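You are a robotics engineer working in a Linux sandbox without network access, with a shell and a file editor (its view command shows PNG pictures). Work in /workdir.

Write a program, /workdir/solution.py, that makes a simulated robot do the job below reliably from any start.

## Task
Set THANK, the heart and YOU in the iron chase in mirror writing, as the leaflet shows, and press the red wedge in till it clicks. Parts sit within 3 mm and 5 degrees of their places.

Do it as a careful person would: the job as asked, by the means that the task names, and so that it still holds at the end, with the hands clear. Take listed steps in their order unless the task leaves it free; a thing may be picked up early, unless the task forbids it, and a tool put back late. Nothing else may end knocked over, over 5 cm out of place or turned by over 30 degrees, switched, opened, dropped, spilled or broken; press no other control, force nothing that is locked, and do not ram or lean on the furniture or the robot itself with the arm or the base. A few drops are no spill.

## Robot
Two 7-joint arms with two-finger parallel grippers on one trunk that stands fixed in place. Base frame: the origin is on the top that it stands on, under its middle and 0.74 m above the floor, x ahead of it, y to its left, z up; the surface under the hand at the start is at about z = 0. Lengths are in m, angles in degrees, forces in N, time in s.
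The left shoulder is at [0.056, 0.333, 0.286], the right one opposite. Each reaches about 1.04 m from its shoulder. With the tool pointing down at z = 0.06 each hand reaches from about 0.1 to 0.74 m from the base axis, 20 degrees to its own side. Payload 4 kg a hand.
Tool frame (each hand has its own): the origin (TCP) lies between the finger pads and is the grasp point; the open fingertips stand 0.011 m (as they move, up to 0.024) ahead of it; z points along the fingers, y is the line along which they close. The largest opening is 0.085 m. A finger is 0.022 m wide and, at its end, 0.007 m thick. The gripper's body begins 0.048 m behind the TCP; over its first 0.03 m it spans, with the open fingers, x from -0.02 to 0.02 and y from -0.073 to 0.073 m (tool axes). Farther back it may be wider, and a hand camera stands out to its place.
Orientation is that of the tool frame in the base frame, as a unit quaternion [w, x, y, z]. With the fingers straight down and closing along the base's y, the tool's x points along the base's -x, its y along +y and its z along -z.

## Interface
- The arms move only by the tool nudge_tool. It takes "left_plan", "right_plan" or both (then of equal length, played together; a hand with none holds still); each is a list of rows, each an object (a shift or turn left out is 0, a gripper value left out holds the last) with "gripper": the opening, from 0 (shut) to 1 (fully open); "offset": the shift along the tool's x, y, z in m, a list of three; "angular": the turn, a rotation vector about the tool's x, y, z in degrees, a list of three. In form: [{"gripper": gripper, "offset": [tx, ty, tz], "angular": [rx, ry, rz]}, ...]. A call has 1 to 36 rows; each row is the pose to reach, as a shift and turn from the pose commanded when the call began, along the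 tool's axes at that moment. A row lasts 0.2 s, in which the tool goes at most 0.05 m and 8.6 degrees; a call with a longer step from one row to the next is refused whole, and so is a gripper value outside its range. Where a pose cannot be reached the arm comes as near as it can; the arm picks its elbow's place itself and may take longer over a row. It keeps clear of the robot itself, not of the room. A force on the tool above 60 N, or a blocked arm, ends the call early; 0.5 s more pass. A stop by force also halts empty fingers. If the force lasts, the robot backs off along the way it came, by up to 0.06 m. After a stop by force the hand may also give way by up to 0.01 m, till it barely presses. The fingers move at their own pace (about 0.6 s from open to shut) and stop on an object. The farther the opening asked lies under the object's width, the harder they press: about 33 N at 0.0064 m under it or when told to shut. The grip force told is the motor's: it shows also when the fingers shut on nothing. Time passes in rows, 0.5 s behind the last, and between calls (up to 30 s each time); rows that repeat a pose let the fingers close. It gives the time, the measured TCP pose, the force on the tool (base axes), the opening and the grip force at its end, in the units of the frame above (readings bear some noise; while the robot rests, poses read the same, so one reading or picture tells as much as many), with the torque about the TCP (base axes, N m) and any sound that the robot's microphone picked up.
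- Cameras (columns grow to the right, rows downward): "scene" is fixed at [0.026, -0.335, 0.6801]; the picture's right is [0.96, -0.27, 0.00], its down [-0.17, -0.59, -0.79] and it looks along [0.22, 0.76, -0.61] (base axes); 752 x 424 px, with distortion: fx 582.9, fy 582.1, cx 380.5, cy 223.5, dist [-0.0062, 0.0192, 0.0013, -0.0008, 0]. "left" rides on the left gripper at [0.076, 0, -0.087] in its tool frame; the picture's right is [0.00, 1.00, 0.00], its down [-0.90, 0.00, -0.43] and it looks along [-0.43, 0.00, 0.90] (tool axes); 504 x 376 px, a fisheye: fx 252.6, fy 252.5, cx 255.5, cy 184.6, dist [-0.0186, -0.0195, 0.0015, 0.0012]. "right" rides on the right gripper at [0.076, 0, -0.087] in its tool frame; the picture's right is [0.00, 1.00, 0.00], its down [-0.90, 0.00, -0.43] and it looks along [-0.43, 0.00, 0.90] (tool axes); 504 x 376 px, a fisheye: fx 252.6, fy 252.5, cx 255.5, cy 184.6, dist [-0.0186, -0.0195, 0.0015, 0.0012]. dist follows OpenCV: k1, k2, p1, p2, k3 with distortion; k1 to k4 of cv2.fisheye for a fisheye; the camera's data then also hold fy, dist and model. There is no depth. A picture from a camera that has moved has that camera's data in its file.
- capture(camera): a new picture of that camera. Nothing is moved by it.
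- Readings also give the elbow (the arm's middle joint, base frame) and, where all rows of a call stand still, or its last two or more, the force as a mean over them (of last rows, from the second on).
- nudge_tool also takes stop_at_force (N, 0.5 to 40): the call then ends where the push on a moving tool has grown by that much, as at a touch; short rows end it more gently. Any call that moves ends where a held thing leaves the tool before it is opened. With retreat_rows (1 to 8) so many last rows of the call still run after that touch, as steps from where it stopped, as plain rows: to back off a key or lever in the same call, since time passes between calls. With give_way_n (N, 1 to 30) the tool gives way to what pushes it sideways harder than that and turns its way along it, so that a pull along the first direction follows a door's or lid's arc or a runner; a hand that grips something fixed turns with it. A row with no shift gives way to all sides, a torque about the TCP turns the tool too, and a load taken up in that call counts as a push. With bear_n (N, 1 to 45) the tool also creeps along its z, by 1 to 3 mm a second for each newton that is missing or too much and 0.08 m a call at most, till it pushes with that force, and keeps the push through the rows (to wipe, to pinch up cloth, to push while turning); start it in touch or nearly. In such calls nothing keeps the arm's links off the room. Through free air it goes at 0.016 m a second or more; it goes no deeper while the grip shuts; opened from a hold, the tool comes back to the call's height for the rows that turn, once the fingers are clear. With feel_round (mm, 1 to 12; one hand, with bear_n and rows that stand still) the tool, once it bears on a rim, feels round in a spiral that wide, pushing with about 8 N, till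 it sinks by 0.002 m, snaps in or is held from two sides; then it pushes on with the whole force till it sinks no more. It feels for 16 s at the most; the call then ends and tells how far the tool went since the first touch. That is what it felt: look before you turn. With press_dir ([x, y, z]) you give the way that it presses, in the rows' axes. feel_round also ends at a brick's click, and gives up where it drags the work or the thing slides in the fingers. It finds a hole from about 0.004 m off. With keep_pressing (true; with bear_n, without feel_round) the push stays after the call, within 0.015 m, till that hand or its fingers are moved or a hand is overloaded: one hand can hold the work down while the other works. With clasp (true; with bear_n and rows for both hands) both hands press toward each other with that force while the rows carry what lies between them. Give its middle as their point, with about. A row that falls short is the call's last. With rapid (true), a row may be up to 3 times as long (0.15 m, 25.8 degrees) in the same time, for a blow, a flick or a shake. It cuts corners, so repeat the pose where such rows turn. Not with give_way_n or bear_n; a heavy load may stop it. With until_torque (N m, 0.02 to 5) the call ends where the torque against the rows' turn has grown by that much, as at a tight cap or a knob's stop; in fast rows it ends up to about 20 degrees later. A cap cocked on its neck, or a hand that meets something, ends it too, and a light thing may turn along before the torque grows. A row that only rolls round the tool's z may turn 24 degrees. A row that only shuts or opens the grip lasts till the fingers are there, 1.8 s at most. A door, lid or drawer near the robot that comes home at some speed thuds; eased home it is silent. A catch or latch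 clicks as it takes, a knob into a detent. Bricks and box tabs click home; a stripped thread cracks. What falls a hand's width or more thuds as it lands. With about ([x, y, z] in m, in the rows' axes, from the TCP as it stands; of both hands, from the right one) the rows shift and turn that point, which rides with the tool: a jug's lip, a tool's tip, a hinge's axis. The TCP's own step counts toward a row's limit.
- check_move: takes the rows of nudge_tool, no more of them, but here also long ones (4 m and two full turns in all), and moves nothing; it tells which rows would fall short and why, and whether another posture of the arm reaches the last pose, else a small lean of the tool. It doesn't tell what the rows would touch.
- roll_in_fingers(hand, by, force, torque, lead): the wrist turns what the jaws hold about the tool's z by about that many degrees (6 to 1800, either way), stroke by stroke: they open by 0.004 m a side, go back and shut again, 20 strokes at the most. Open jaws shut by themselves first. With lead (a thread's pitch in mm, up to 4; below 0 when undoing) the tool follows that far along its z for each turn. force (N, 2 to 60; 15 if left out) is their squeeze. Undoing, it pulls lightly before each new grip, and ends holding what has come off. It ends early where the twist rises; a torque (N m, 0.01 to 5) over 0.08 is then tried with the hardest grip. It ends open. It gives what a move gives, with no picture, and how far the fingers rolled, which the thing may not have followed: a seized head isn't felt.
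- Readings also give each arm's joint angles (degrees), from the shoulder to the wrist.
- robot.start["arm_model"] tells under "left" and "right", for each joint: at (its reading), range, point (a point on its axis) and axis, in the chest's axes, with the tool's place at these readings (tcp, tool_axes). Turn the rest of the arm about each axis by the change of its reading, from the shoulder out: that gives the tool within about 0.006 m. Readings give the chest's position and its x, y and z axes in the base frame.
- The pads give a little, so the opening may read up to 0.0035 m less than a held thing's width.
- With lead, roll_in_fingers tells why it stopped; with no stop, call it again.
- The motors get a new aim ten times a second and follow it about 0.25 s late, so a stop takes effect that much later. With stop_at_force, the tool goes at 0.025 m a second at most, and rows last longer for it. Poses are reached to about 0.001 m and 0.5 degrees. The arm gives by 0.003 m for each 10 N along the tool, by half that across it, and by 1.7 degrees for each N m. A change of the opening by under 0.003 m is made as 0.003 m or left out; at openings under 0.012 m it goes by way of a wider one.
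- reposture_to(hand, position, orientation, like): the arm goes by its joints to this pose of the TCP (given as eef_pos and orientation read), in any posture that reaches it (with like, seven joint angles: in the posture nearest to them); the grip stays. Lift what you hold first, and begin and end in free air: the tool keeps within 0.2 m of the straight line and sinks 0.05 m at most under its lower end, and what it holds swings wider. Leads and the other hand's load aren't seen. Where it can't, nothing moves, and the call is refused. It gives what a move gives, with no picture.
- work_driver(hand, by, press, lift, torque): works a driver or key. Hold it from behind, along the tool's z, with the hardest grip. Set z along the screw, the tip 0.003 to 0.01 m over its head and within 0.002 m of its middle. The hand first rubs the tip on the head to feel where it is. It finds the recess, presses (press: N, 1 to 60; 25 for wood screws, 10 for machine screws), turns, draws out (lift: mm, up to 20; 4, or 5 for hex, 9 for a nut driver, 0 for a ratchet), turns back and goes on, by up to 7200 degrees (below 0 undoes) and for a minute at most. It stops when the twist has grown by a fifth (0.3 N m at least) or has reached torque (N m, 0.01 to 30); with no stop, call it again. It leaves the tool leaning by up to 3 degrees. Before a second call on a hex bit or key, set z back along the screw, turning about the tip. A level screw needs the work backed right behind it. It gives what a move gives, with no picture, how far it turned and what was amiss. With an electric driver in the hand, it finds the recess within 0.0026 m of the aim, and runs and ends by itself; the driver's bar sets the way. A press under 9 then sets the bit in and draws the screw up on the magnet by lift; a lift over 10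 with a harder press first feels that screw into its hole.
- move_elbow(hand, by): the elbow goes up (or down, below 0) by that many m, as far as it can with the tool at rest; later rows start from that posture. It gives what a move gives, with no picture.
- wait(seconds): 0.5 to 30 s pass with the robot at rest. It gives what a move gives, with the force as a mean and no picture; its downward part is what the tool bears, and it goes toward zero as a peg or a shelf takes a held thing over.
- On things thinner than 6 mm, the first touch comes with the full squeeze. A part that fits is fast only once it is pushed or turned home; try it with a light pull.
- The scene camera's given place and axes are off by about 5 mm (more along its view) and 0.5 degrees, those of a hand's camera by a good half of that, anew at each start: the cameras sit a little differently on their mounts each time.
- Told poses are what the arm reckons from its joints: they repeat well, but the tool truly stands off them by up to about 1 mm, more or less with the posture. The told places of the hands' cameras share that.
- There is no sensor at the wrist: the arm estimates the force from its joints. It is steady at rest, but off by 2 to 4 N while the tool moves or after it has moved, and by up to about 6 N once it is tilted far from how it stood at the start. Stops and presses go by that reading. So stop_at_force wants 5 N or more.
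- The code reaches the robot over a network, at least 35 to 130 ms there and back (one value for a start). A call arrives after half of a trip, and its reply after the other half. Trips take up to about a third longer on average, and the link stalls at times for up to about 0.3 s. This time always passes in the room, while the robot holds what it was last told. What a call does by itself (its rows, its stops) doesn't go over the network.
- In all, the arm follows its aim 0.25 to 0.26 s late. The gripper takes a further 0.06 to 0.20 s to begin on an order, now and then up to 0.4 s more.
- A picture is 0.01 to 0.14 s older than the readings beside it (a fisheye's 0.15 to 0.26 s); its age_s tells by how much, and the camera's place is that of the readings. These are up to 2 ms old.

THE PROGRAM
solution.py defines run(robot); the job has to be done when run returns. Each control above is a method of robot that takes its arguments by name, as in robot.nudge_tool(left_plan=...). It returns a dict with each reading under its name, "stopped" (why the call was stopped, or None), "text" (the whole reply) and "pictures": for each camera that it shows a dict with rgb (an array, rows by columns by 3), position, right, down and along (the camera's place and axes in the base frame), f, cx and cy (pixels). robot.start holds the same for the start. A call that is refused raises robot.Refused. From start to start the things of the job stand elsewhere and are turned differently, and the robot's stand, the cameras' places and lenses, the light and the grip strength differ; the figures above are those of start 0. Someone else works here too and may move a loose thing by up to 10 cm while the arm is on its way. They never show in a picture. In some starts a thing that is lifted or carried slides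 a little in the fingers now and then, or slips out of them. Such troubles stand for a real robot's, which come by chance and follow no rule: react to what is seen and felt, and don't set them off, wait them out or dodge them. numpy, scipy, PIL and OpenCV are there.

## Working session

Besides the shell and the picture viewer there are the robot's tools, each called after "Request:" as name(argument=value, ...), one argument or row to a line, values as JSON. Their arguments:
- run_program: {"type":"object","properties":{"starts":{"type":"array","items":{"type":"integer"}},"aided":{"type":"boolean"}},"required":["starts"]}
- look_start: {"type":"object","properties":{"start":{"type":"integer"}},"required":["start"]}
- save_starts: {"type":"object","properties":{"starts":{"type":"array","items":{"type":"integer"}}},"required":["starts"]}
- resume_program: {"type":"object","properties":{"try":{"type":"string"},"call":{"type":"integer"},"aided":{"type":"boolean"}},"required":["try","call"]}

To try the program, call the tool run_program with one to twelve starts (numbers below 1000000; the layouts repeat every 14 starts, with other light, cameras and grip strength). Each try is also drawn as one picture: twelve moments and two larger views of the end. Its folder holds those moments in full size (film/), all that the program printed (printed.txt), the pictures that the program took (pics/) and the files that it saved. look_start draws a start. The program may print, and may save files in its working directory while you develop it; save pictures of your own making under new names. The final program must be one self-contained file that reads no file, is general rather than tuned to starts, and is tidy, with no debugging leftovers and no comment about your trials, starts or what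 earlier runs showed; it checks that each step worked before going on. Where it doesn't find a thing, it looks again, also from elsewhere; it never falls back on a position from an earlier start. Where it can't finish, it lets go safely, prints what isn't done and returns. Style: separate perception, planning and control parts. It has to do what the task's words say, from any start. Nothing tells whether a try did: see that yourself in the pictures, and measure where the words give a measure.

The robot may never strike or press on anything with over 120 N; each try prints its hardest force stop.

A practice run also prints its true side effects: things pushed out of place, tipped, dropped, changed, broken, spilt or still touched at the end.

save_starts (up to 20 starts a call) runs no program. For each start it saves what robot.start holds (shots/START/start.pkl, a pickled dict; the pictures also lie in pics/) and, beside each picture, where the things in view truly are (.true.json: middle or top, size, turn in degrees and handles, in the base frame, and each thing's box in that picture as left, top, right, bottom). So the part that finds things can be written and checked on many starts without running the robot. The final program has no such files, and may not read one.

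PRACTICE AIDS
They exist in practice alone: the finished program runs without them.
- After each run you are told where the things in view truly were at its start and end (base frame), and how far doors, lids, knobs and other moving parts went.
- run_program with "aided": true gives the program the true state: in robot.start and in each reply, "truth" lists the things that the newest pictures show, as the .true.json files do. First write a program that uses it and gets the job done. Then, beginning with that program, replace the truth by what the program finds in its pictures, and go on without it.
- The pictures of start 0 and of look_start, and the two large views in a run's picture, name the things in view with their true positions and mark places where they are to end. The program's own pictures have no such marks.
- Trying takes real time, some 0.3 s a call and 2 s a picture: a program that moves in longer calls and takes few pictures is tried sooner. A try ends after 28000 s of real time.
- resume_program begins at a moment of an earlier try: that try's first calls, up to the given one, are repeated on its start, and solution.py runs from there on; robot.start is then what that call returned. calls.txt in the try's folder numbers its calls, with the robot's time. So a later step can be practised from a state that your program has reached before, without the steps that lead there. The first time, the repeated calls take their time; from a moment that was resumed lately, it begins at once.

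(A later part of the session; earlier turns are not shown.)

```bash
cd /workdir && cat src/f_scene.py src/g_reach.py
```

```text
# ======================================================================================================
# Perception: keeping track of where everything is
# ======================================================================================================

CLEAR_LEAD = 1.35  # by this factor a fit has to beat every other reading of a piece
POOR_FIT = 0.4  # a fit that leaves this share of a patch unexplained is no piece


@dataclass(eq=False)
class Piece:
    fit: Fit
    views: list  # the pictures since it last moved
    read: bool = False  # whether its kind and its way up are known
    guesses: list = field(default_factory=list)  # the fits that those pictures don't rule out
    looks: list = field(default_factory=list)  # the directions from which a closer look has been tried
    moves: int = 0

    @property
    def name(self):
        return self.fit.shape.name

    @property
    def upright(self):
        return self.fit.pose.R[2, 2] > 0.7


class Scene:
    def __init__(self, board, chase, leaflet):
        self.board, self.chase, self.leaflet = board, chase, leaflet
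        self.pieces, self.last_seen = [], {}

    def others(self, piece):
        return [other for other in self.pieces if other is not piece]

    def surroundings(self, piece=None):
        return Surroundings(self.board, self.chase, self.leaflet, [other.fit.box for other in self.others(piece)])

    def named(self, name):
        return next((piece for piece in self.pieces if piece.read and piece.name == name), None)

    def slot(self, name):
        """Where a piece belongs: the type is set close from the start of the line, the wedge fills the rest."""
        before = sum(2 * SHAPES[other].half[0] + 0.1 * MM for other in LINE[:LINE.index(name)])
        half = SHAPES[name].half
        x = CHANNEL_HALF[0] - before - half[0]
        if name == LINE[-1]:
            x = (x + half[0] - CHANNEL_HALF[0]) / 2
        return self.chase * Pose((x, 0, CHASE_FLOOR + half[2]))

    def is_set(self, piece):
        if piece is None or piece.name not in LINE or piece.fit.level != CHASE_FLOOR:
            return False
        slot = self.slot(piece.name)
        return np.linalg.norm(piece.fit.pose.p - slot.p) < 3 * MM and any(
            pose.angle_to(slot) < 7 * DEG for pose in piece.fit.twins())

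    def remove(self, piece):
        self.pieces.remove(piece)
        self.last_seen[piece.name] = piece.fit.pose.p

    def add_pieces(self, views):
        new = [Piece(Fit(PLAIN_BLOCK, Pose(spot)), list(views)) for spot in piece_spots(views, self.surroundings())]
        self.pieces += new
        for piece in new:
            self.identify(piece)

    def identify(self, piece):
        """Fits the piece to all its views. What was thought so far stands unless something else fits clearly better."""
        old, surroundings, new = piece.fit, self.surroundings(piece), piece.fit.shape is PLAIN_BLOCK
        patches = patches_of(piece.views, old.box.grown(5 * MM if new else 3 * MM), surroundings)
        if not patches:
            return self.remove(piece) if new else None
        taken = {other.name for other in self.others(piece) if other.read}

        def doubt(fit):
            return fit.doubt * (1.25 if fit.shape.name in taken else 1)

        kept = [] if new else [fitted(patches, old.shape, old.pose, old.level, surroundings)]
        fits = sorted(kept + (rivals(patches, kept[0], surroundings) if piece.read else
                              recognise(patches, old.pose.p, surroundings)), key=doubt)
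        stands = kept and kept[0].doubt < (1.3 if piece.read else 1.1) * doubt(fits[0])
        piece.fit = best = kept[0] if stands else fits[0]
        note("identify", piece, fits, patches)  # dev
        if missed_share(patches, best) > POOR_FIT:
            return self.remove(piece)
        piece.guesses = [fit for fit in fits if doubt(fit) < CLEAR_LEAD * doubt(best)]
        face_seen = not best.shape.face.size or any(
            patch.distance < 0.3 and patch.frame.R[:, 2] @ best.pose.R[:, 2] < -0.5 for patch in patches)
        piece.read = bool(piece.read and stands) or face_seen and all(best.agrees_with(fit) for fit in piece.guesses)
        for other in self.others(piece):
            other.read = other.read and not (piece.read and other.name == piece.name)
            if np.linalg.norm(other.fit.pose.p - best.pose.p) < 12 * MM:
                self.remove(other)

    def take_in(self, view):
        """Forgets the pieces that the view shows to be gone and adds those that it newly shows."""
        for piece in list(self.pieces):
            for patch in patches_of([view], piece.fit.box.grown(3 * MM), self.surroundings(piece)):
                if patch.lacks(piece.fit):
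                    note("gone", piece, patch.distance)  # dev
                    self.remove(piece)
                else:
                    piece.views.append(view)
        self.add_pieces([view])

    def confirm(self, piece, view):
        """Measures a piece in a close view that has been taken in. Tells whether it is there as it was thought to be."""
        if piece not in self.pieces:
            return False
        old, surroundings = piece.fit, self.surroundings(piece)
        close = patches_of([view], old.box.grown(3 * MM), surroundings)
        if not close:
            note("unseen", piece)  # dev
            return True
        glimpse = refine(close, old.shape, refine(close, old.shape, old.pose, FLAT, blur=2.0).pose, FLAT)
        note("confirm", piece, glimpse, close)  # dev
        if not near(glimpse.pose, old.pose, 5 * MM, 10 * DEG) or missed_share(close, glimpse) > 0.3:
            piece.views, piece.looks, piece.read = [view], [], False
        self.identify(piece)
        if piece.read and piece.fit.level is not None:
            piece.fit = fitted(close, piece.fit.shape, piece.fit.pose, piece.fit.level, surroundings)
        return piece in self.pieces and piece.fit.shape is old.shape and near(piece.fit.pose, old.pose, 7 * MM, 12 * DEG)

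    def chase_gone(self, view):
        """Whether the mat shows where the chase's rim should be."""
        rim = self.chase.to_world(CHASE_OUTER[0] - 6 * MM * CHASE_OUTER[1])
        green = view.values(view.green, rim[np.linalg.norm(rim - view.pose.p, axis=1) < 0.3])
        return (green > 0.7).sum() > 12 + 0.15 * np.isfinite(green).sum()

    def measure_chase(self, views):
        """Fits the chase anew; what stands in it is taken to have moved along. Tells whether its rim was found."""
        chase, share = fit_chase(views, self.chase, [piece.fit.box for piece in self.pieces], (5, 4, 3, 2), 2 * MM)
        note("chase", self.chase, chase, share)  # dev
        if share > 0.5:
            for piece in self.pieces:
                if piece.fit.level == CHASE_FLOOR:
                    piece.fit = replace(piece.fit, pose=chase * self.chase.inverse() * piece.fit.pose)
            self.chase = chase
        return share > 0.5

    def slid_hold(self, view, tool, load):
        """The pose in the tool frame to which a held piece has slid, as far as one view tells; None if it hasn't."""
        bare = copy.copy(view)
        bare.load, pose, shape = [], tool * load.pose, load.shape
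        patches = [Patch(bare, Box(pose, shape.half).grown(4 * MM), self.surroundings())]
        across = np.cross(tool.R[:, 1], patches[0].frame.R[:, 2])
        freedoms = np.array([np.r_[across, 0, 0, 0], np.r_[0, 0, 0, tool.R[:, 1]]])
        fit = refine(patches, shape, refine(patches, shape, pose, freedoms, blur=2.0).pose, freedoms)
        as_grasped = np.square(mismatch(patches, shape, pose)).sum()
        note("hold", shape, pose, fit, as_grasped, patches)  # dev
        slid = fit.cost < 0.65 * as_grasped and not near(fit.pose, pose, 2 * MM, 7 * DEG)
        return tool.inverse() * fit.pose if slid else None


# ======================================================================================================
# Planning: what an arm can reach, and by which way
# ======================================================================================================

SHOULDERS = {"left": np.array([0.06, 0.33, 0.286]), "right": np.array([0.06, -0.33, 0.286])}
SIDES = tuple(SHOULDERS)
UPPER_ARM, FOREARM, WRIST_TO_TCP = 0.4208, 0.3143, 0.3095
WRIST_RANGE = (0.262, 0.718)
ROW_SHIFT, ROW_TURN = 45 * MM, 8 * DEG
RESTING = {"left": (65 * DEG, 0.36, 0.27, 0, 0, 0), "right": (5 * DEG, 0.33, 0.25, 0, 0, 0)}
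TOOL_DOWN = np.diag([1.0, -1.0, -1.0])  # fingers down, camera towards +x


def posture(side, p, R):
    """Wrist distance, elbow height and the three wrist angles of the elbow-up posture, for stacks of tool poses."""
    wrist = p - WRIST_TO_TCP * R[..., 2] - SHOULDERS[side]
    distance, radial = np.linalg.norm(wrist, axis=-1), unit(wrist * (1, 1, 0))
    lift = np.arcsin(wrist[..., 2] / distance) + np.arccos(
        np.clip((UPPER_ARM ** 2 + distance ** 2 - FOREARM ** 2) / (2 * UPPER_ARM * distance), -1, 1))
    elbow = UPPER_ARM * (np.cos(lift)[..., None] * radial + np.sin(lift)[..., None] * UP)
    forearm, sideways = unit(wrist - elbow), np.cross(radial, UP)
    m = np.stack([np.cross(sideways, forearm), sideways, forearm], axis=-2) @ R
    twist = np.arctan2(m[..., 1, 0] - m[..., 0, 1], m[..., 0, 0] + m[..., 1, 1])
    swing = np.arctan2(m[..., 1, 2], np.abs(m[..., 0, 2]) + 0.1) * np.sign(m[..., 0, 2])
    bend = np.arccos(np.clip(m[..., 2, 2], -1, 1)) * -np.sign(m[..., 0, 2])
    return distance, elbow[..., 2] + SHOULDERS[side][2], swing, bend, twist - swing


def strain(side, p, R):
    """How awkward tool poses are for an arm: about 0 when easy, infinite when out of reach."""
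    distance, _, swing, bend, roll = posture(side, p, R)
    reached = ((distance > WRIST_RANGE[0]) & (distance < WRIST_RANGE[1]) & (np.abs(bend) < 110 * DEG)
               & (np.abs(roll) < 140 * DEG) & (np.abs(heading(side, p, R)[5]) < 140 * DEG))
    cost = (ramp(np.abs(roll), 90 * DEG, 140 * DEG) + ramp(np.abs(swing), 30 * DEG, 90 * DEG)
            + ramp(-bend, -10 * DEG, 30 * DEG) + ramp(distance, 0.69, 0.73) + ramp(-distance, -0.29, -0.25))
    return np.where(reached, 0.3 * cost, np.inf)


def heading(side, p, R):
    """Coordinates in which straight lines are natural for the arm: the wrist's bearing and radius from the
    shoulder, the TCP's height, the tool's lean (outward, sideways) and its roll from 'camera outward'."""
    wrist = p - WRIST_TO_TCP * R[..., 2] - SHOULDERS[side]
    radial = unit(wrist * (1, 1, 0))
    m = np.stack([radial, np.cross(radial, UP), radial * 0 - UP], axis=-2) @ R
    return (np.arctan2(wrist[..., 1], wrist[..., 0]), np.hypot(wrist[..., 0], wrist[..., 1]), p[..., 2],
            m[..., 0, 2], m[..., 1, 2], np.arctan2(m[..., 1, 0] - m[..., 0, 1], m[..., 0, 0] + m[..., 1, 1]))


def from_heading(side, bearing, radius, height, outward, sideways, roll):
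    lean = np.array([-sideways, outward, 0])
    R = about_z(bearing) @ TOOL_DOWN @ turn(unit(lean) * math.asin(np.linalg.norm(lean))) @ about_z(roll)
    wrist = SHOULDERS[side] + radius * np.array([math.cos(bearing), math.sin(bearing), 0])
    return Pose((*(wrist + WRIST_TO_TCP * R[:, 2])[:2], height), R)


def stacked(poses):
    return np.array([pose.p for pose in poses]), np.array([pose.R for pose in poses])


def swing_between(side, start, end, rise=0.0):
    """Poses on the arm's natural way from start to end, arched by rise and at most one row apart."""
    a, b = (np.array(heading(side, pose.p, pose.R)) for pose in (start, end))

    def way(count):
        return [from_heading(side, *(a + t * (b - a) + np.eye(6)[2] * rise * min(1, 4 * t, 4 - 4 * t)))
                for t in np.arange(count) / count] + [end]

    rough = way(12)
    rows = max(max(np.linalg.norm(p.p - q.p) / ROW_SHIFT, p.angle_to(q) / ROW_TURN) for p, q in zip(rough, rough[1:]))
    return way(math.ceil(13 * rows + 0.01))[1:]


def clearance(p, R, parts, obstacles):
    """The least gap between boxes that lie along the tool's axes and the obstacles, for stacks of tool poses."""
    centres, halves = np.array([part.pose.p for part in parts]), np.array([part.half for part in parts])
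    least, own = np.full(len(p), np.inf), np.broadcast_to(np.eye(3), R.shape)
    for obstacle in obstacles:
        other, offset = obstacle.pose.R.T @ R, (obstacle.pose.p - p)[:, None] @ R
        crossed = unit(np.cross(own[:, :, None], other[:, None])).reshape(-1, 9, 3)
        axes = np.concatenate([own, other, crossed], axis=1)
        spread = np.abs(axes @ other.transpose(0, 2, 1)) @ obstacle.half
        gaps = np.abs(axes @ offset.transpose(0, 2, 1) - axes @ centres.T) - np.abs(axes) @ halves.T
        least = np.minimum(least, (gaps - spread[..., None]).max(axis=1).min(axis=1))
    return least


def clear_ways(side, start, end, parts, obstacles):
    """Ways from start to end, lowest first, that come no nearer to anything than their ends do or than is safe."""
    wanted = min(12 * MM, clearance(*stacked([start, end]), parts, obstacles).min() - 2 * MM)
    for rise in (0, 0.03, 0.07, 0.12):
        poses = swing_between(side, start, end, rise)
        if clearance(*stacked(poses), parts, obstacles).min() > wanted:
            yield poses


def looking_at(point, bearing, slope, distance):
    """The tool pose whose camera sees point a little above the fingers, from that bearing and slope off vertical."""
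    eye = point + distance * direction_of(bearing, slope)
    R = about_z(bearing) @ turn((0, slope - 15 * DEG, 0)) @ TOOL_DOWN
    return Pose(eye - R @ CAMERA_ON_TOOL, R)


def viewpoints(point, direction, distance, leeway, obstacles, busy_side):
    """Arms and tool poses that see a point from within leeway of that direction, the best first."""
    options = []
    for bearing, slope in itertools.product(np.arange(0, 360, 15) * DEG, np.arange(0, 61, 15) * DEG):
        misfit = angle_between(direction_of(bearing, slope), direction)
        if misfit < leeway:
            aside = abs(wrap(bearing - math.atan2(direction[1], direction[0])))
            options.append((2 * misfit + 0.6 * aside, looking_at(point, bearing, slope, distance)))
    p, R = stacked([pose for _, pose in options])
    blocked = np.where(clearance(p, R, hand_boxes(FULL_OPENING), obstacles) > 12 * MM, 0, np.inf)
    options = [(misfit + cost, side, pose) for side in SIDES
               for (misfit, pose), cost in zip(options, blocked + strain(side, p, R) + 0.8 * (side != busy_side))]
    return [(side, pose) for cost, side, pose in sorted(options, key=lambda option: option[0]) if cost < np.inf]
```

```bash
cd /workdir && cat src/h_grasp.py src/k_arm.py
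```

```text
# ======================================================================================================
# Planning: where to look, how to grasp and where to put a piece down on its way
# ======================================================================================================

CARRY_HEIGHT = 54 * MM  # of a carried piece's underside
FINGER_ROOM = 12 * MM  # the jaws open by this much more than a piece is wide
SETTING_DEPTH = 8 * MM  # how far down a piece the fingers reach to set it; the rim lies just under that
MOST_TILT = 56 * DEG
LEAST_GAP = 0.5 * MM


def obstacles(scene, piece=None):
    """All that the hand has to keep clear of, but for this piece. Well beyond the board's ends it stays high."""
    pieces = [other.fit.box.grown(0 if scene.is_set(other) else 2 * MM if other.read else 3.5 * MM)
              for other in scene.others(piece)]
    beyond = [span((s * 440, s * 900), (-300, 300), (0, 120)).moved(scene.board) for s in (-1, 1)]
    beyond = [box for box in beyond if piece is None or box.distance(piece.fit.pose.p) > 50 * MM]
    return [TABLE, board_box(scene.board), leaflet_box(scene.leaflet).grown(6 * MM), *ROBOT_BOXES, *beyond,
            *chase_boxes(scene.chase), *pieces]


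def survey_stations(board, number):
    """Points of the board and directions to see them from, that cover it; each round's differ from the last."""
    return [(board.to_world((0.3 - 0.075 * i, (-0.1, 0.06)[(i + number) % 2], 0.02)),
             direction_of(board.yaw + (180, 80, 250, 150)[(i + number // 2) % 4] * DEG, 15 * DEG)) for i in range(9)]


def next_look(piece):
    """A direction, not tried yet, from which a piece might be read; the wedge's way up shows at its ends."""
    for fit in piece.guesses:
        x, y, normal = fit.pose.R.T
        if not fit.shape.face.size:
            ways = [UP + y, UP - y]
        elif normal[2] > 0.7:
            ways = [normal + 0.45 * aside for aside in (x, -x, y, -y)]
        else:
            ways = [UP + normal]
        for way in ways:
            if way[2] > 0.5 and all(angle_between(way, tried) > 25 * DEG for tried in piece.looks):
                return unit(way)
    return None


@dataclass(eq=False)
class Grasp:
    tool: Pose  # in the piece's frame
    width: float
    cost: float
    sets: bool  # whether the piece can be set in the chase with it


def grasps_of(shape):
    def grasp(closing, approach, tip, cost, sets=False):
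        width = 2 * abs(closing @ shape.half)
        R = np.stack([np.cross(closing, approach), closing, approach], axis=1)
        return Grasp(Pose(tip - approach * tip_advance(width), R), width, cost, sets)

    grasps, axes = [], np.eye(3)
    for axis, sign, angle in itertools.product(range(3), (-1, 1), np.arange(0, 360, 15) * DEG):
        approach = turn(axes[axis] * angle) @ axes[axis - 1]
        middle = shape.middle * (1 - axes[axis])
        on_face = 0.4 * (axis == 2 and shape.face.size > 0)
        grasps += [grasp(sign * axes[axis], approach, middle + reach * MM * approach, cost + on_face)
                   for reach, cost in ((4, 0), (0, 0.08), (-3.5, 0.25))]
    shoulder = shape.half[2] + 2 * shape.middle[2]
    for sign, tilt, neighbour in itertools.product((-1, 1), np.arange(-18, 25, 6) * DEG, (-1, 1)):
        slope = np.array([math.cos(tilt), 0, -math.sin(tilt)]) * PAD_HALF_WIDTH
        x = shape.half[0] - 1.2 * MM - slope[0] - max(0, SETTING_DEPTH * math.tan(tilt))
        tip = np.array([neighbour * x, 0, shoulder - SETTING_DEPTH + abs(slope[2])])
        approach = -np.array([neighbour * math.sin(tilt), 0, math.cos(tilt)])
        grasps.append(grasp(sign * axes[1], approach, tip, 0.1 + abs(tilt) * (0.6 if tilt > 0 else 1.5), True))
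    return grasps


def grasping_parts(width):
    """The open hand with a margin round its far parts, and the shut pads."""
    hand = hand_boxes(width + FINGER_ROOM)
    return hand[:6] + [box.grown(3 * MM) for box in hand[6:]] + gripper_boxes(width)[:2]


def grasp_costs(grasps, places, things):
    """What each grasp costs each arm at each of some places close together; infinite where it can't be made."""
    (p, R), (offset, turned) = stacked(places), stacked([grasp.tool for grasp in grasps])
    things = [box for box in things if box.distance(p[0]) < 0.13 or box.corners()[:, 2].max() > 60 * MM]
    p, R = p[:, None] + np.einsum("pij,gj->pgi", R, offset), R[:, None] @ turned
    tilt, widths = np.arccos(np.clip(-R[..., 2, 2], -1, 1)), np.array([grasp.width for grasp in grasps])
    costs = np.full((*tilt.shape, len(SIDES)), np.inf)
    for width in np.unique(widths):
        which = (tilt < MOST_TILT) & (widths == width)
        gap = clearance(p[which], R[which], grasping_parts(width), things)
        cost = np.where(gap > LEAST_GAP, 0.5 * ramp(-gap, -5 * MM, 0), np.inf) + 0.4 * ramp(tilt[which], 0.2, 1)
        costs[which] = cost[:, None] + np.stack([np.maximum(strain(side, p[which], R[which]), strain(
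            side, p[which] + UP * 45 * MM, R[which])) for side in SIDES], axis=1)
    return costs + np.array([grasp.cost for grasp in grasps])[:, None]


def free_spots(scene, piece):
    """A few points on the mat, well apart, with the most room round them."""
    points = ground_grid(scene.board.shifted(UP * BOARD_TOP), BOARD_HALF - 30 * MM, 15 * MM).reshape(-1, 3)
    low = [other.fit.box for other in scene.others(piece)] + chase_boxes(scene.chase)
    tall = ROBOT_BOXES + [leaflet_box(scene.leaflet)]
    room = np.min([box.distance(points) for box in low] + [0.6 * box.distance(points) for box in tall], axis=0)
    room = np.where(room > 30 * MM, np.minimum(room, 65 * MM) - 0.01 * np.linalg.norm(points - piece.fit.pose.p, axis=1), 0)
    spots = []
    while len(spots) < 7 and room.max() > 0:
        spots.append(points[room.argmax()])
        room[np.linalg.norm(points - spots[-1], axis=1) < 85 * MM] = 0
    return spots


@dataclass
class Step:
    side: str
    grasp: Grasp
    place: Fit


class Routes:
    """The ways of getting a piece into its slot: at once, or by putting it down and taking it anew on the way."""

    def __init__(self, scene, piece):
        self.scene, self.piece, self.shape = scene, piece, piece.fit.shape
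        self.grasps = grasps_of(self.shape)
        self.pick_costs = grasp_costs(self.grasps, [piece.fit.pose], obstacles(scene, piece))[0]

    @cached_property
    def slots(self):
        """The piece's poses in its slot, and the costs of setting it so."""
        poses = Fit(self.shape, self.scene.slot(self.shape.name if self.shape.name in LINE else LINE[0])).twins()
        slot = Box(poses[0], self.shape.half)
        things = [box for box in obstacles(self.scene, self.piece) if slot.distance(box.pose.p) > 60 * MM
                  or box.half.max() > 20 * MM]
        neighbour = Box(slot.pose * Pose((slot.half[0] + 10 * MM, 0, 0)), (10 * MM, *slot.half[1:]))
        costs = grasp_costs(self.grasps, poses, things + [neighbour])
        costs[:, [not grasp.sets for grasp in self.grasps]] = np.inf
        return [Fit(self.shape, pose, level=CHASE_FLOOR) for pose in poses], costs

    @cached_property
    def stages(self):
        """Poses on free spots, and the costs of putting the piece there and of all the moves that are then left."""
        turns = [about_z(yaw * DEG) @ R for R in CUBE_TURNS for yaw in (0, 30, 60)]
        things, poses, costs = obstacles(self.scene, self.piece), [], [self.slots[1][:0]]
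        for spot in free_spots(self.scene, self.piece):
            poses += [laid_flat(self.shape, Pose(spot, R), BOARD_TOP) for R in turns]
            costs.append(grasp_costs(self.grasps, poses[-len(turns):], things))
        costs, left = np.concatenate(costs), np.full(len(poses), 20.0)
        for _ in range(4):
            onward = np.concatenate([self.slots[1], costs + left[:, None, None]]).min(axis=0)
            left = np.minimum(left, 1 + (costs + onward).min(axis=(1, 2)))
        left += [0.5 * np.linalg.norm(pose.p - self.piece.fit.pose.p) for pose in poses]
        return [Fit(self.shape, pose, level=BOARD_TOP) for pose in poses], costs + left[:, None, None]

    def steps(self, may_set, may_turn_over=True, held=None):
        """Next steps, the cheapest first. With held, only those that go on with that step's arm and grasp."""
        first = self.pick_costs
        if held:
            first = np.full(first.shape, np.inf)
            first[self.grasps.index(held.grasp), SIDES.index(held.side)] = 0
        for kind in ("slots", "stages")[0 if may_set else 1:]:
            places, costs = getattr(self, kind)
            totals = costs + first
            for index in np.argsort(totals, axis=None)[:np.isfinite(totals).sum()]:
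                place, grasp, side = np.unravel_index(index, totals.shape)
                if may_turn_over or places[place].pose.R[2] @ self.piece.fit.pose.R[2] > 0.7:
                    yield Step(SIDES[side], self.grasps[grasp], places[place])


def raised(tool, box):
    """The tool pose straight above this one at which a piece held as this box is carried."""
    return tool.shifted(UP * max(CARRY_HEIGHT - box.corners()[:, 2].min(), 35 * MM))


def backed_off(tool):
    """The tool pose from which open fingers slide down over a piece without moving across it."""
    way = unit(UP - tool.R[:, 1] * tool.R[2, 1])
    return tool.shifted(way * 45 * MM)


def pressing_poses(scene, wedge):
    """Arms and tool poses whose shut fingertips stand on the middle of the wedge, the easiest first."""
    top, options = scene.slot(wedge.name) * Pose((-MM, 0, wedge.fit.shape.half[2])), []
    for tilt, roll in itertools.product(np.arange(-18, 19, 6) * DEG, np.arange(4) * math.pi / 2):
        R = top.R @ turn((0, tilt, 0)) @ about_z(roll) @ TOOL_DOWN
        corners = CORNERS * (PAD_HALF_WIDTH, 7 * MM, 0) @ R.T + tip_advance(0) * R[:, 2]
        tool = Pose(top.p - corners[corners[:, 2] < corners[:, 2].min() + 0.1 * MM].mean(axis=0), R)
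        if clearance(*stacked([tool]), hand_boxes(0), obstacles(scene, wedge))[0] > 2 * MM:
            options += [(float(strain(side, tool.p, tool.R)) + abs(tilt) / 2, side, tool) for side in SIDES]
    return [(side, tool) for cost, side, tool in sorted(options, key=lambda option: option[0]) if cost < np.inf]


# ======================================================================================================
# Control: one arm
# ======================================================================================================


class Arm:
    """Moves one hand and takes its pictures. Rows count from the commanded pose, so that is kept as aim."""

    def __init__(self, robot, side):
        self.robot, self.side, self.reply = robot, side, robot.start
        self.aim, self.opening = self.pose, self.width
        self.mount = np.zeros(6)
        self.load = None  # the box of what the fingers hold, in the tool frame
        self.entry_aside = 0.0  # how far off the channel's measured middle its pieces have gone in
        self.heard = ""

    def reading(self, name):
        return self.reply[f"{self.side}_{name}"]

    @property
    def pose(self):
        w, x, y, z = self.reading("orientation")
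        return Pose(self.reading("eef_pos"), Rotation.from_quat((x, y, z, w)).as_matrix())

    @property
    def width(self):
        return self.reading("gripper_width")

    @property
    def parts(self):
        """The hand and its load as boxes along the tool's axes."""
        load = [Box(Pose(self.load.pose.p), np.abs(self.load.pose.R) @ self.load.half)] if self.load else []
        return hand_boxes(self.width) + load

    def rows(self, poses):
        rows, spin = [], np.zeros(3)
        for pose in poses:
            short = turn_vector(self.aim.R.T @ pose.R)
            spin = min(short, short - 2 * math.pi * unit(short), key=lambda way: np.linalg.norm(way - spin))
            rows.append({"offset": self.aim.to_local(pose.p).tolist(), "angular": (spin / DEG).tolist(),
                         "gripper": float(np.clip(self.opening / FULL_OPENING, 0, 1))})
        return rows

    def follow(self, waypoints, step=ROW_SHIFT, rest=0, **options):
        """Goes through the waypoints in straight lines, then rests for some rows. Tells whether it arrived."""
        poses = [self.aim]
        for end in waypoints:
            start = poses[-1]
            shift, spin = end.p - start.p, turn_vector(start.R.T @ end.R)
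            count = max(1, math.ceil(np.linalg.norm(shift) / step), math.ceil(np.linalg.norm(spin) / ROW_TURN))
            poses += [Pose(start.p + shift * t, start.R @ turn(spin * t)) for t in np.arange(1, count + 1) / count]
        poses = poses[1:] + poses[-1:] * rest
        while poses:
            count = next((i for i, pose in enumerate(poses) if i == 36 or pose.angle_to(self.aim) > 170 * DEG),
                         len(poses))
            part, poses = poses[:count], poses[count:]
            self.reply = self.robot.nudge_tool(**{f"{self.side}_plan": self.rows(part)}, **options)
            self.heard += str(self.reply.get("heard", ""))
            if self.reply["stopped"] or "out of reach" in self.reply["text"]:
                note("stopped", self, part[-1])  # dev
                self.aim = self.pose
                return False
            self.aim = part[-1]
        return True

    def settle_at(self, pose):
        """From rest close by, goes to the pose as measured rather than as commanded."""
        self.aim = self.pose
        return self.follow([pose], rest=1)

    def feel_to(self, pose, force=7):
        """Goes straight to the pose unless it touches something first. Tells how far short of it that leaves it."""
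        self.follow([pose], step=5 * MM, stop_at_force=force)
        return np.linalg.norm(self.pose.p - pose.p)

    def can_follow(self, *legs):
        """Asks the robot whether it would get along these lists of poses without meeting a limit or itself."""
        poses = [leg[i] for leg in legs
                 for i in np.unique(np.linspace(len(leg) - 1, 0, 36 // len(legs)).round().astype(int))]
        reply = self.robot.check_move(**{f"{self.side}_plan": self.rows(poses)})
        note("check", reply)  # dev
        return "every row is in reach" in reply["text"]

    def set_opening(self, opening):
        if abs(opening - self.opening) > MM:
            self.opening = opening
            self.follow([self.aim])

    def view_of(self, picture):
        return View(picture, self.mount, [box.moved(self.pose) for box in gripper_boxes(self.width)],
                    [self.load.grown(2 * MM).moved(self.pose)] if self.load else [])

    def look(self):
        return self.view_of(self.robot.capture(camera=self.side)["pictures"][self.side])
```

```bash
cd /workdir && cat src/m_job.py src/z_dev.py
```

```text
# ======================================================================================================
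# Control: handling the pieces
# ======================================================================================================

ENTRY_GAP = 2.5 * MM  # a letter goes down this far from its neighbour and is then slid up to it
ENTRY_TRIES = np.array([0, 1, -1, 2, -2, 3, -3]) * 0.7 * MM  # sideways, while it lands on the rim
PRESSES = (20, 30, 38, 45)


class Upset(Exception):
    """Something went otherwise than planned; the job goes on from what is then seen."""


class Stuck(Exception):
    """The job can't be finished."""


class Hands:
    """Both arms, of which one works while the other rests."""

    def __init__(self, robot):
        self.arms = {side: Arm(robot, side) for side in SIDES}
        self.arm, self.scene = self.arms["right"], None
        self.held = None  # the piece in the fingers

    def way_to(self, start, end, parts=None, *onward):
        """A way that is clear of the scene and that the robot can follow, together with any legs after it."""
        ways = clear_ways(self.arm.side, start, end, parts or self.arm.parts, obstacles(self.scene))
        return next((way for way in ways if self.arm.can_follow(way, *onward)), None)

    def go(self, way, rest=3):
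        arrived = self.arm.follow(way, rest=rest)
        self.check_hold()
        if not arrived:
            raise Upset("the arm was stopped on its way")

    def travel(self, pose):
        way = self.way_to(self.arm.aim, pose)
        if way:
            self.go(way)
        return bool(way)

    def rise(self):
        """Takes the hand straight up, clear of the pieces."""
        lowest = min(box.moved(self.arm.pose).corners()[:, 2].min() for box in self.arm.parts)
        if lowest < CARRY_HEIGHT - 5 * MM:
            self.arm.follow([self.arm.aim.shifted(UP * (CARRY_HEIGHT - lowest))], step=15 * MM)

    def park(self):
        resting = from_heading(self.arm.side, *RESTING[self.arm.side])
        if not near(self.arm.aim, resting, 10 * MM, 5 * DEG) and not self.travel(resting):
            self.arm.follow([self.arm.aim.shifted(UP * 0.1)])
            self.travel(resting)

    def use(self, side):
        if side != self.arm.side:
            self.park()
            self.arm = self.arms[side]
        return self.arm

    def view_from(self, point, direction, distance, leeway):
        """A picture of the point from about that direction; None if no hand gets there."""
        for side, pose in viewpoints(point, direction, distance, leeway, obstacles(self.scene), self.arm.side)[:12]:
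            self.use(side)
            if self.travel(pose):
                return self.arm.look()
        return None

    def look(self):
        view = self.arm.look()
        self.scene.take_in(view)
        return view

    def check_hold(self):
        if self.held and self.arm.width < self.arm.opening + 3 * MM:
            self.scene.last_seen[self.held.name] = self.arm.pose.to_world(self.arm.load.pose.p) * (1, 1, 0) + UP * 0.02
            name, self.held, self.arm.load = self.held.name, None, None
            raise Upset(f"{name} slipped out of the fingers")

    def first_possible(self, piece, steps):
        """The first of the steps whose moves the robot can all make, and the way to its start."""
        unreachable, tries = set(), 0
        for step in steps:
            if (step.side, step.grasp) in unreachable:
                continue
            arm = self.use(step.side)
            arm.set_opening(step.grasp.width + FINGER_ROOM)
            tool, down = piece.fit.pose * step.grasp.tool, step.place.pose * step.grasp.tool
            way = self.way_to(arm.aim, backed_off(tool), None, [tool])
            carry = swing_between(step.side, raised(tool, piece.fit.box), raised(down, step.place.box))
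            if not way:
                unreachable.add((step.side, step.grasp))
            elif arm.can_follow(way + [tool], carry + [down]):
                return step, way
            tries += 1
            if tries > 60:
                break
        return None, None

    def pick(self, piece, step, way):
        """Takes the piece up, unless the look from just above it shows it to be otherwise than thought."""
        arm, grasp = self.arm, step.grasp
        self.go(way)
        if not self.scene.confirm(piece, self.look()):
            return False
        tool = piece.fit.pose * grasp.tool
        if clearance(*stacked([tool]), grasping_parts(grasp.width), obstacles(self.scene, piece))[0] < -1.5 * MM:
            return False
        arm.settle_at(backed_off(tool))
        short = arm.feel_to(tool)
        if short > 2.5 * MM:
            short = arm.feel_to(tool, 10)
        if short < 2.5 * MM:
            arm.settle_at(tool)
            arm.set_opening(grasp.width - 10 * MM)
        note("picked", piece, arm, tool, short)  # dev
        if abs(arm.width - grasp.width) > (2.5 * MM if piece.read else 6 * MM):
            arm.set_opening(grasp.width + FINGER_ROOM)
            arm.follow([backed_off(tool)], step=15 * MM)
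            piece.views, piece.looks, piece.read = [], [], False
            self.scene.confirm(piece, self.look())
            raise Upset(f"the grasp of {piece.name} missed")
        arm.opening = min(arm.opening, arm.width - 7 * MM)
        self.scene.remove(piece)
        self.held, arm.load = piece, Box(grasp.tool.inverse(), piece.fit.shape.half)
        self.go([tool.shifted(UP * 10 * MM), raised(tool, piece.fit.box)], rest=0)
        return True

    def tool_for(self, pose):
        """The tool pose that puts the held piece at this pose."""
        return pose * self.arm.load.pose.inverse()

    def deliver(self, steps):
        """Puts the held piece down at the first of the steps' places where that works. Returns that place."""
        failures = 0
        for step in steps:
            if self.room_for(step):
                if self.travel(raised(self.tool_for(step.place.pose), step.place.box)) and self.lower(step):
                    return step.place
                failures += 1
                if failures > 25:
                    break
        raise Stuck(f"there is nowhere to put {self.held.name} down")

    def room_for(self, step):
        tool, things = self.tool_for(step.place.pose), obstacles(self.scene)
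        free = step.place.level == CHASE_FLOOR or all(
            other.fit.box.distance(step.place.pose.p) > 22 * MM for other in self.scene.pieces)
        return free and clearance(*stacked([tool]), grasping_parts(step.grasp.width), things)[0] > -1.2 * MM

    def lower(self, step):
        """From above the step's place, checks the hold and the place, sets the piece down there and lets go."""
        arm, scene, piece = self.arm, self.scene, self.held
        view = self.look()
        arm.load.pose = scene.measure_hold(view, piece.fit.shape, arm.pose, arm.load.pose)
        if step.place.level == CHASE_FLOOR:
            if not scene.measure_chase([view]):
                return False
            slot = Fit(piece.fit.shape, scene.slot(piece.name))
            step.place.pose = min(slot.twins(), key=step.place.pose.angle_to)
        if not self.room_for(step):
            return False
        if not (self.enter_channel(step.place) if step.place.level == CHASE_FLOOR else self.touch_down(step.place)):
            self.rise()
            self.check_hold()
            return False
        rested = laid_flat(piece.fit.shape, arm.pose * arm.load.pose, step.place.level)
        self.held = arm.load = None
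        arm.set_opening(step.grasp.width + FINGER_ROOM)
        piece.fit, piece.views, piece.looks = replace(step.place, pose=rested), [], []
        piece.moves += 1
        scene.pieces.append(piece)
        away = backed_off(arm.aim)
        arm.follow([arm.aim.shifted((away.p - arm.aim.p) / 3)], step=8 * MM)
        self.go([away])
        scene.confirm(piece, self.look())
        return True

    def touch_down(self, place):
        """Lowers the held piece till it touches the mat; how high an unread piece stands isn't known exactly."""
        tool = self.tool_for(place.pose)
        self.arm.settle_at(raised(tool, place.box))
        for force in (6, 10):
            self.arm.feel_to(tool.shifted(-UP * (1.0 if self.held.read else 3.0) * MM), force)
            self.check_hold()
            note("touch", self.arm, tool)  # dev
            if self.arm.pose.p[2] < tool.p[2] + 6 * MM:
                return True
        return False

    def enter_channel(self, place):
        """Lowers the held piece to the chase's floor a little off its neighbour and slides it home."""
        arm, scene, name = self.arm, self.scene, self.held.name
        home, (along, across) = self.tool_for(place.pose), scene.chase.R.T[:2]
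        gap = 0 if name == LINE[-1] else ENTRY_GAP
        for aside in arm.entry_aside + ENTRY_TRIES:
            entry = home.shifted(across * aside - along * gap)
            over_rim = entry.shifted(UP * (CHASE_RIM - CHASE_FLOOR + 2.5 * MM))
            arm.settle_at(Pose((*entry.p[:2], max(arm.pose.p[2], over_rim.p[2])), entry.R))
            if arm.pose.p[2] < over_rim.p[2] + MM or arm.feel_to(over_rim) < 2 * MM:
                arm.settle_at(over_rim)
                note("over rim", arm, over_rim)  # dev
                arm.feel_to(entry, 6)
            self.check_hold()
            height = arm.pose.p[2] - entry.p[2]
            note("entry", arm, entry, aside, gap)  # dev
            if 3 * MM < height < 7 * MM:
                arm.feel_to(entry, 12)
                height = arm.pose.p[2] - entry.p[2]
            if height < 3 * MM:
                arm.entry_aside = np.clip((arm.entry_aside + aside) / 2, -MM, MM)
                if gap:
                    arm.follow([arm.aim.shifted(along * ((home.p - arm.pose.p) @ along))], step=1.5 * MM, rest=1)
                    note("slid", arm, home)  # dev
                return True
            if gap and height > CHASE_RIM - CHASE_FLOOR + 4 * MM:
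                gap += 2.5 * MM
            arm.follow([arm.aim.shifted(UP * 3.5 * MM)], rest=1)
        return False

    def press(self, wedge):
        """Presses the wedge down with shut fingertips, harder by steps, till it clicks. Tells whether it did."""
        for side, tool in pressing_poses(self.scene, wedge)[:12]:
            arm = self.use(side)
            arm.set_opening(0)
            above = tool.shifted(UP * 25 * MM)
            way = self.way_to(arm.aim, above, None, [tool])
            if way:
                break
        else:
            return False
        self.go(way)
        arm.settle_at(above)
        for force in (7, 10):
            if arm.pose.p[2] > tool.p[2] + 3 * MM:
                arm.feel_to(tool, force)
        note("on wedge", arm, tool)  # dev
        for force in PRESSES:
            if self.clicked or arm.pose.p[2] > tool.p[2] + 8 * MM:
                break
            arm.follow([arm.aim], rest=7, bear_n=force, press_dir=(-UP @ arm.aim.R).tolist())
            note("pressed", arm, tool, force)  # dev
            arm.aim = arm.pose
        arm.follow([arm.aim.shifted(UP * 70 * MM)], step=12 * MM, rest=2)
        arm.aim = arm.pose
        return self.clicked

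    @property
    def clicked(self):
        return any(word in arm.heard for arm in self.arms.values() for word in ("snap", "click"))


# ======================================================================================================
# Control: the job
# ======================================================================================================

MOST_ACTIONS = 150


class Job:
    def __init__(self, robot):
        self.robot, self.hands, self.scene = robot, Hands(robot), None
        self.searches = 0
        self.stations = []  # those not yet visited in the present search

    def do(self):
        self.find_workplace()
        for _ in range(MOST_ACTIONS):
            try:
                if self.next_action():
                    return
            except Upset as upset:
                print(f"Going on after a mishap: {upset}.")
                self.free_hand()
        raise Stuck("it took too many tries")

    def next_action(self):
        """Does the next thing that the scene calls for. Tells whether the job is done."""
        scene = self.scene
        name = next((name for name in LINE if not scene.is_set(scene.named(name))), None)
        note("action", self, name)  # dev
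        if name is None:
            return self.lock()
        if name == LINE[-1]:
            for arm in self.hands.arms.values():
                arm.heard = ""
        piece, unread = scene.named(name), [piece for piece in scene.pieces if not piece.read]
        if piece:
            self.searches, self.stations = 0, []
            self.bring(piece)
        elif unread:
            self.read(sorted(unread, key=lambda piece: piece.name != name))
        else:
            self.search(name)
        return False

    def find_workplace(self):
        """Finds board, leaflet and chase, measures the cameras' mounts against the mat and finds the pieces."""
        hands, pictures = self.hands, self.robot.start.get("pictures", {})
        views = [hands.arms[camera].view_of(picture) if camera in SIDES else View(picture, np.zeros(6))
                 for camera, picture in pictures.items()]
        board = find_board(views) if views else None
        for view in self.overview() if board is None else ():
            views.append(view)
            board = find_board(views)
            if board:
                break
        if board is None:
            raise Stuck("the board wasn't found")
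        hands.scene = Scene(board, board, find_leaflet(views, board))
        hands.scene.pieces = [Piece(Fit(Shape("all", (700, 320, 80)), board), [])]
        for side in SIDES:
            hands.use(side)
        close = []
        for number in range(3):
            close += filter(None, (hands.view_from(*station, 0.21, 50 * DEG) for station in survey_stations(board, number)))
            exact = calibrate(close, board, [arm.mount for arm in hands.arms.values()])
            chase = exact and find_chase(close, exact)
            if chase:
                chase, _ = fit_chase(close, chase, [], (5, 4, 3, 2), 5 * MM)
                self.scene = hands.scene = Scene(exact, chase, find_leaflet(views + close, exact))
                return self.scene.add_pieces(close)
        raise Stuck("the chase wasn't found")

    def overview(self):
        """Views of the whole table from high up."""
        yield View(self.robot.capture(camera="scene")["pictures"]["scene"], np.zeros(6))
        for side, bearings in (("left", (30, -20, 65)), ("right", (60, 30, -30, 5))):
            arm = self.hands.arms[side]
            for bearing in bearings:
                way = swing_between(side, arm.aim, from_heading(side, bearing * DEG, 0.33, 0.36, 0, 0, 0))
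                if arm.can_follow(way) and arm.follow(way, rest=3):
                    yield arm.look()

    def look_at(self, point, direction, distance, leeway):
        view = self.hands.view_from(point, direction, distance, leeway)
        if view:
            self.scene.take_in(view)
        return view

    def read(self, pieces):
        """Looks closer at one of the unread pieces; when looks don't help, moves one whose face is hidden."""
        for piece in pieces:
            direction = next_look(piece)
            if direction is not None:
                piece.looks.append(direction)
                view = self.look_at(piece.fit.pose.p, direction, 0.155, 32 * DEG)
                return view and self.scene.confirm(piece, view)
        for piece in pieces:
            if piece.upright:
                piece.read = self.scene.named(piece.name) is None
                if piece.read:
                    return None
        for piece in sorted(pieces, key=lambda piece: piece.upright):
            if not piece.upright and self.move(piece, may_set=False, may_turn_over=piece.moves > 0):
                return None
        raise Stuck("a piece can't be read")

    def search(self, name):
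        """Looks at one more place for a missing piece, beginning where it was last seen."""
        scene = self.scene
        if not self.stations:
            if self.searches == 3:
                raise Stuck(f"{name} wasn't found")
            self.searches += 1
            last = scene.last_seen.get(name, scene.board.p)
            stations = sorted(survey_stations(scene.board, self.searches), key=lambda s: np.linalg.norm(s[0] - last))
            self.stations = [(last, direction_of(bearing * DEG, 15 * DEG)) for bearing in (60, -60)] + stations
        self.look_at(*self.stations.pop(0), 0.21 + 0.02 * self.searches, 50 * DEG)

    def bring(self, piece):
        """Moves a piece on towards its slot, after clearing away what lies there."""
        scene = self.scene
        slot = Box(scene.slot(piece.name), piece.fit.shape.half)
        for other in scene.others(piece):
            if not scene.is_set(other) and slot.distance(other.fit.pose.to_world(other.fit.shape.skin)).min() < 16 * MM:
                if self.move(other, may_set=False):
                    return
        if not self.move(piece, may_set=piece.fit.level is not None):
            raise Stuck(f"{piece.name} can't be reached")

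    def move(self, piece, may_set, may_turn_over=True):
        """Makes the next step of a piece's way. Tells whether there was one to try."""
        routes = Routes(self.scene, piece)
        step, way = self.hands.first_possible(piece, routes.steps(may_set, may_turn_over))
        note("step", piece, step)  # dev
        if step and self.hands.pick(piece, step, way):
            self.routes, self.step = routes, step
            self.hands.deliver(itertools.chain([step], routes.steps(False, may_turn_over, held=step)))
        return step is not None

    def lock(self):
        """Checks the whole line from both ends and presses the wedge in. Tells whether all is then as it should be."""
        if self.line_is_right() and (self.hands.clicked or self.hands.press(self.scene.named(LINE[-1]))):
            return self.line_is_right()
        return False

    def line_is_right(self):
        scene = self.scene
        points = [scene.chase.to_world((x * MM, 0, 0.03)) for x in (70, 0, -70)]
        views = [self.look_at(point, direction_of(scene.chase.yaw + 150 * DEG, 10 * DEG), 0.17, 45 * DEG) for point in points]
        views = [view for view in views if view]
        scene.measure_chase(views)
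        for piece in filter(None, map(scene.named, LINE)):
            piece.views = list(views)
            scene.identify(piece)
        note("line", scene)  # dev
        return all(scene.is_set(scene.named(name)) for name in LINE)

    def free_hand(self):
        """Rises, and puts down what is still held."""
        hands = self.hands
        hands.rise()
        if hands.held:
            hands.deliver(self.routes.steps(False, held=self.step))

    def finish(self):
        self.hands.rise()
        if self.hands.scene:
            self.hands.park()


def run(robot):
    robot = Recorder(robot)  # dev
    job = Job(robot)
    try:
        job.do()
        print("The line is set and the wedge has clicked in.")
    except Stuck as trouble:
        print(f"Not finished: {trouble}.")
    finally:  # dev
        robot.save()  # dev
    job.finish()


# dev
import pickle, time, os
CLOCK = [0.0]
def mm(x, d=1): return np.round(np.asarray(x) / MM, d).tolist()
def rel(a, b):
    return f"d{mm(b.to_local(a.p))} r{np.round(turn_vector(b.R.T @ a.R) / DEG, 1).tolist()}"
def desc(f): return f"{f.shape.name}{mm(f.pose.p, 0)} up{np.round(f.pose.R[2], 1).tolist()} y{f.pose.yaw / DEG:.0f} L{None if f.level is None else round(f.level / MM)}"
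HOOK = [None]; LOG = ["log.txt"]
def note(kind, *a):
    if HOOK[0]: HOOK[0](kind, *a)
    t = ""
    if kind == "identify":
        p, fits, patches = a; b = p.fit; r = next((f for f in fits if not f.agrees_with(b)), b)
        t = f"{desc(b)} n{len(patches)} miss{missed_share(patches, b):.2f} rival {r.shape.name} {r.doubt / b.doubt:.2f}"
    elif kind == "gone": t = f"{desc(a[0].fit)} {np.round(a[1:], 2)}"
    elif kind == "unseen": t = desc(a[0].fit)
    elif kind == "confirm": t = f"{a[0].name} {rel(a[1].pose, a[0].fit.pose)} miss{missed_share(a[2], a[1]):.2f} vis{a[2][0].visible:.2f}"
    elif kind == "chase": t = f"{rel(a[1], a[0])} share{a[2]:.2f}"
    elif kind == "hold":
        shape, pose, fit, c0, patches = a
        t = f"{shape.name} {rel(fit.pose, pose)} cost {fit.cost:.0f}/{c0:.0f}"
    elif kind == "stopped": t = f"{a[0].side} {mm(a[0].pose.p - a[1].p)} F{np.round(a[0].reading('ft_force'), 1).tolist()} {str(a[0].reply['stopped'])[:110]}"
    elif kind == "check":
        if "every row is in reach" in a[0]["text"]: return
        t = a[0]["text"][:160].replace("\n", " ")
    elif kind == "picked": t = f"{a[0].name} err{mm(a[1].pose.p - a[2].p)} short{a[3] / MM:.1f} w{a[1].width / MM:.1f}"
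    elif kind in ("touch", "over rim", "entry", "slid", "on wedge", "pressed"):
        t = f"err{mm(a[0].pose.p - a[1].p)} a{a[0].pose.angle_to(a[1]) / DEG:.1f} F{np.round(a[0].reading('ft_force'), 1).tolist()} {[round(float(x), 4) for x in a[2:]]} {a[0].heard}"
    elif kind == "action": t = f"--- {a[1]} pieces {''.join((p.name[0].lower() if len(p.name) > 1 else p.name) + ('' if p.read else '?') for p in a[0].scene.pieces)}"
    elif kind == "step":
        p, s = a
        t = f"{desc(p.fit)} none" if s is None else f"{desc(p.fit)} {s.side} w{s.grasp.width / MM:.0f} tilt {angle_between((p.fit.pose * s.grasp.tool).R[:, 2], -UP) / DEG:.0f}>{angle_between((s.place.pose * s.grasp.tool).R[:, 2], -UP) / DEG:.0f} to {desc(s.place)}"
    elif kind == "line": t = " ".join(f"{p.name}{mm(a[0].slot(p.name).to_local(p.fit.pose.p)[:2])}" for p in a[0].pieces if p.name in LINE)
    else: t = str(a)
    with open(LOG[0], "a") as f: print(f"{CLOCK[0]:.0f} {kind}: {t}", file=f)
class Recorder:
    def __init__(self, robot):
        self.robot, self.start, self.Refused, self.log = robot, robot.start, robot.Refused, []
    def __getattr__(self, name):
        def call(**k):
            r = getattr(self.robot, name)(**k); self.log.append((name, k, r)); CLOCK[0] = r.get("clock", CLOCK[0]); return r
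        return call
    def save(self):
        if not getattr(self.robot, "replay", False) is True: pickle.dump((self.start, self.log), open("log.pkl", "wb"))
```

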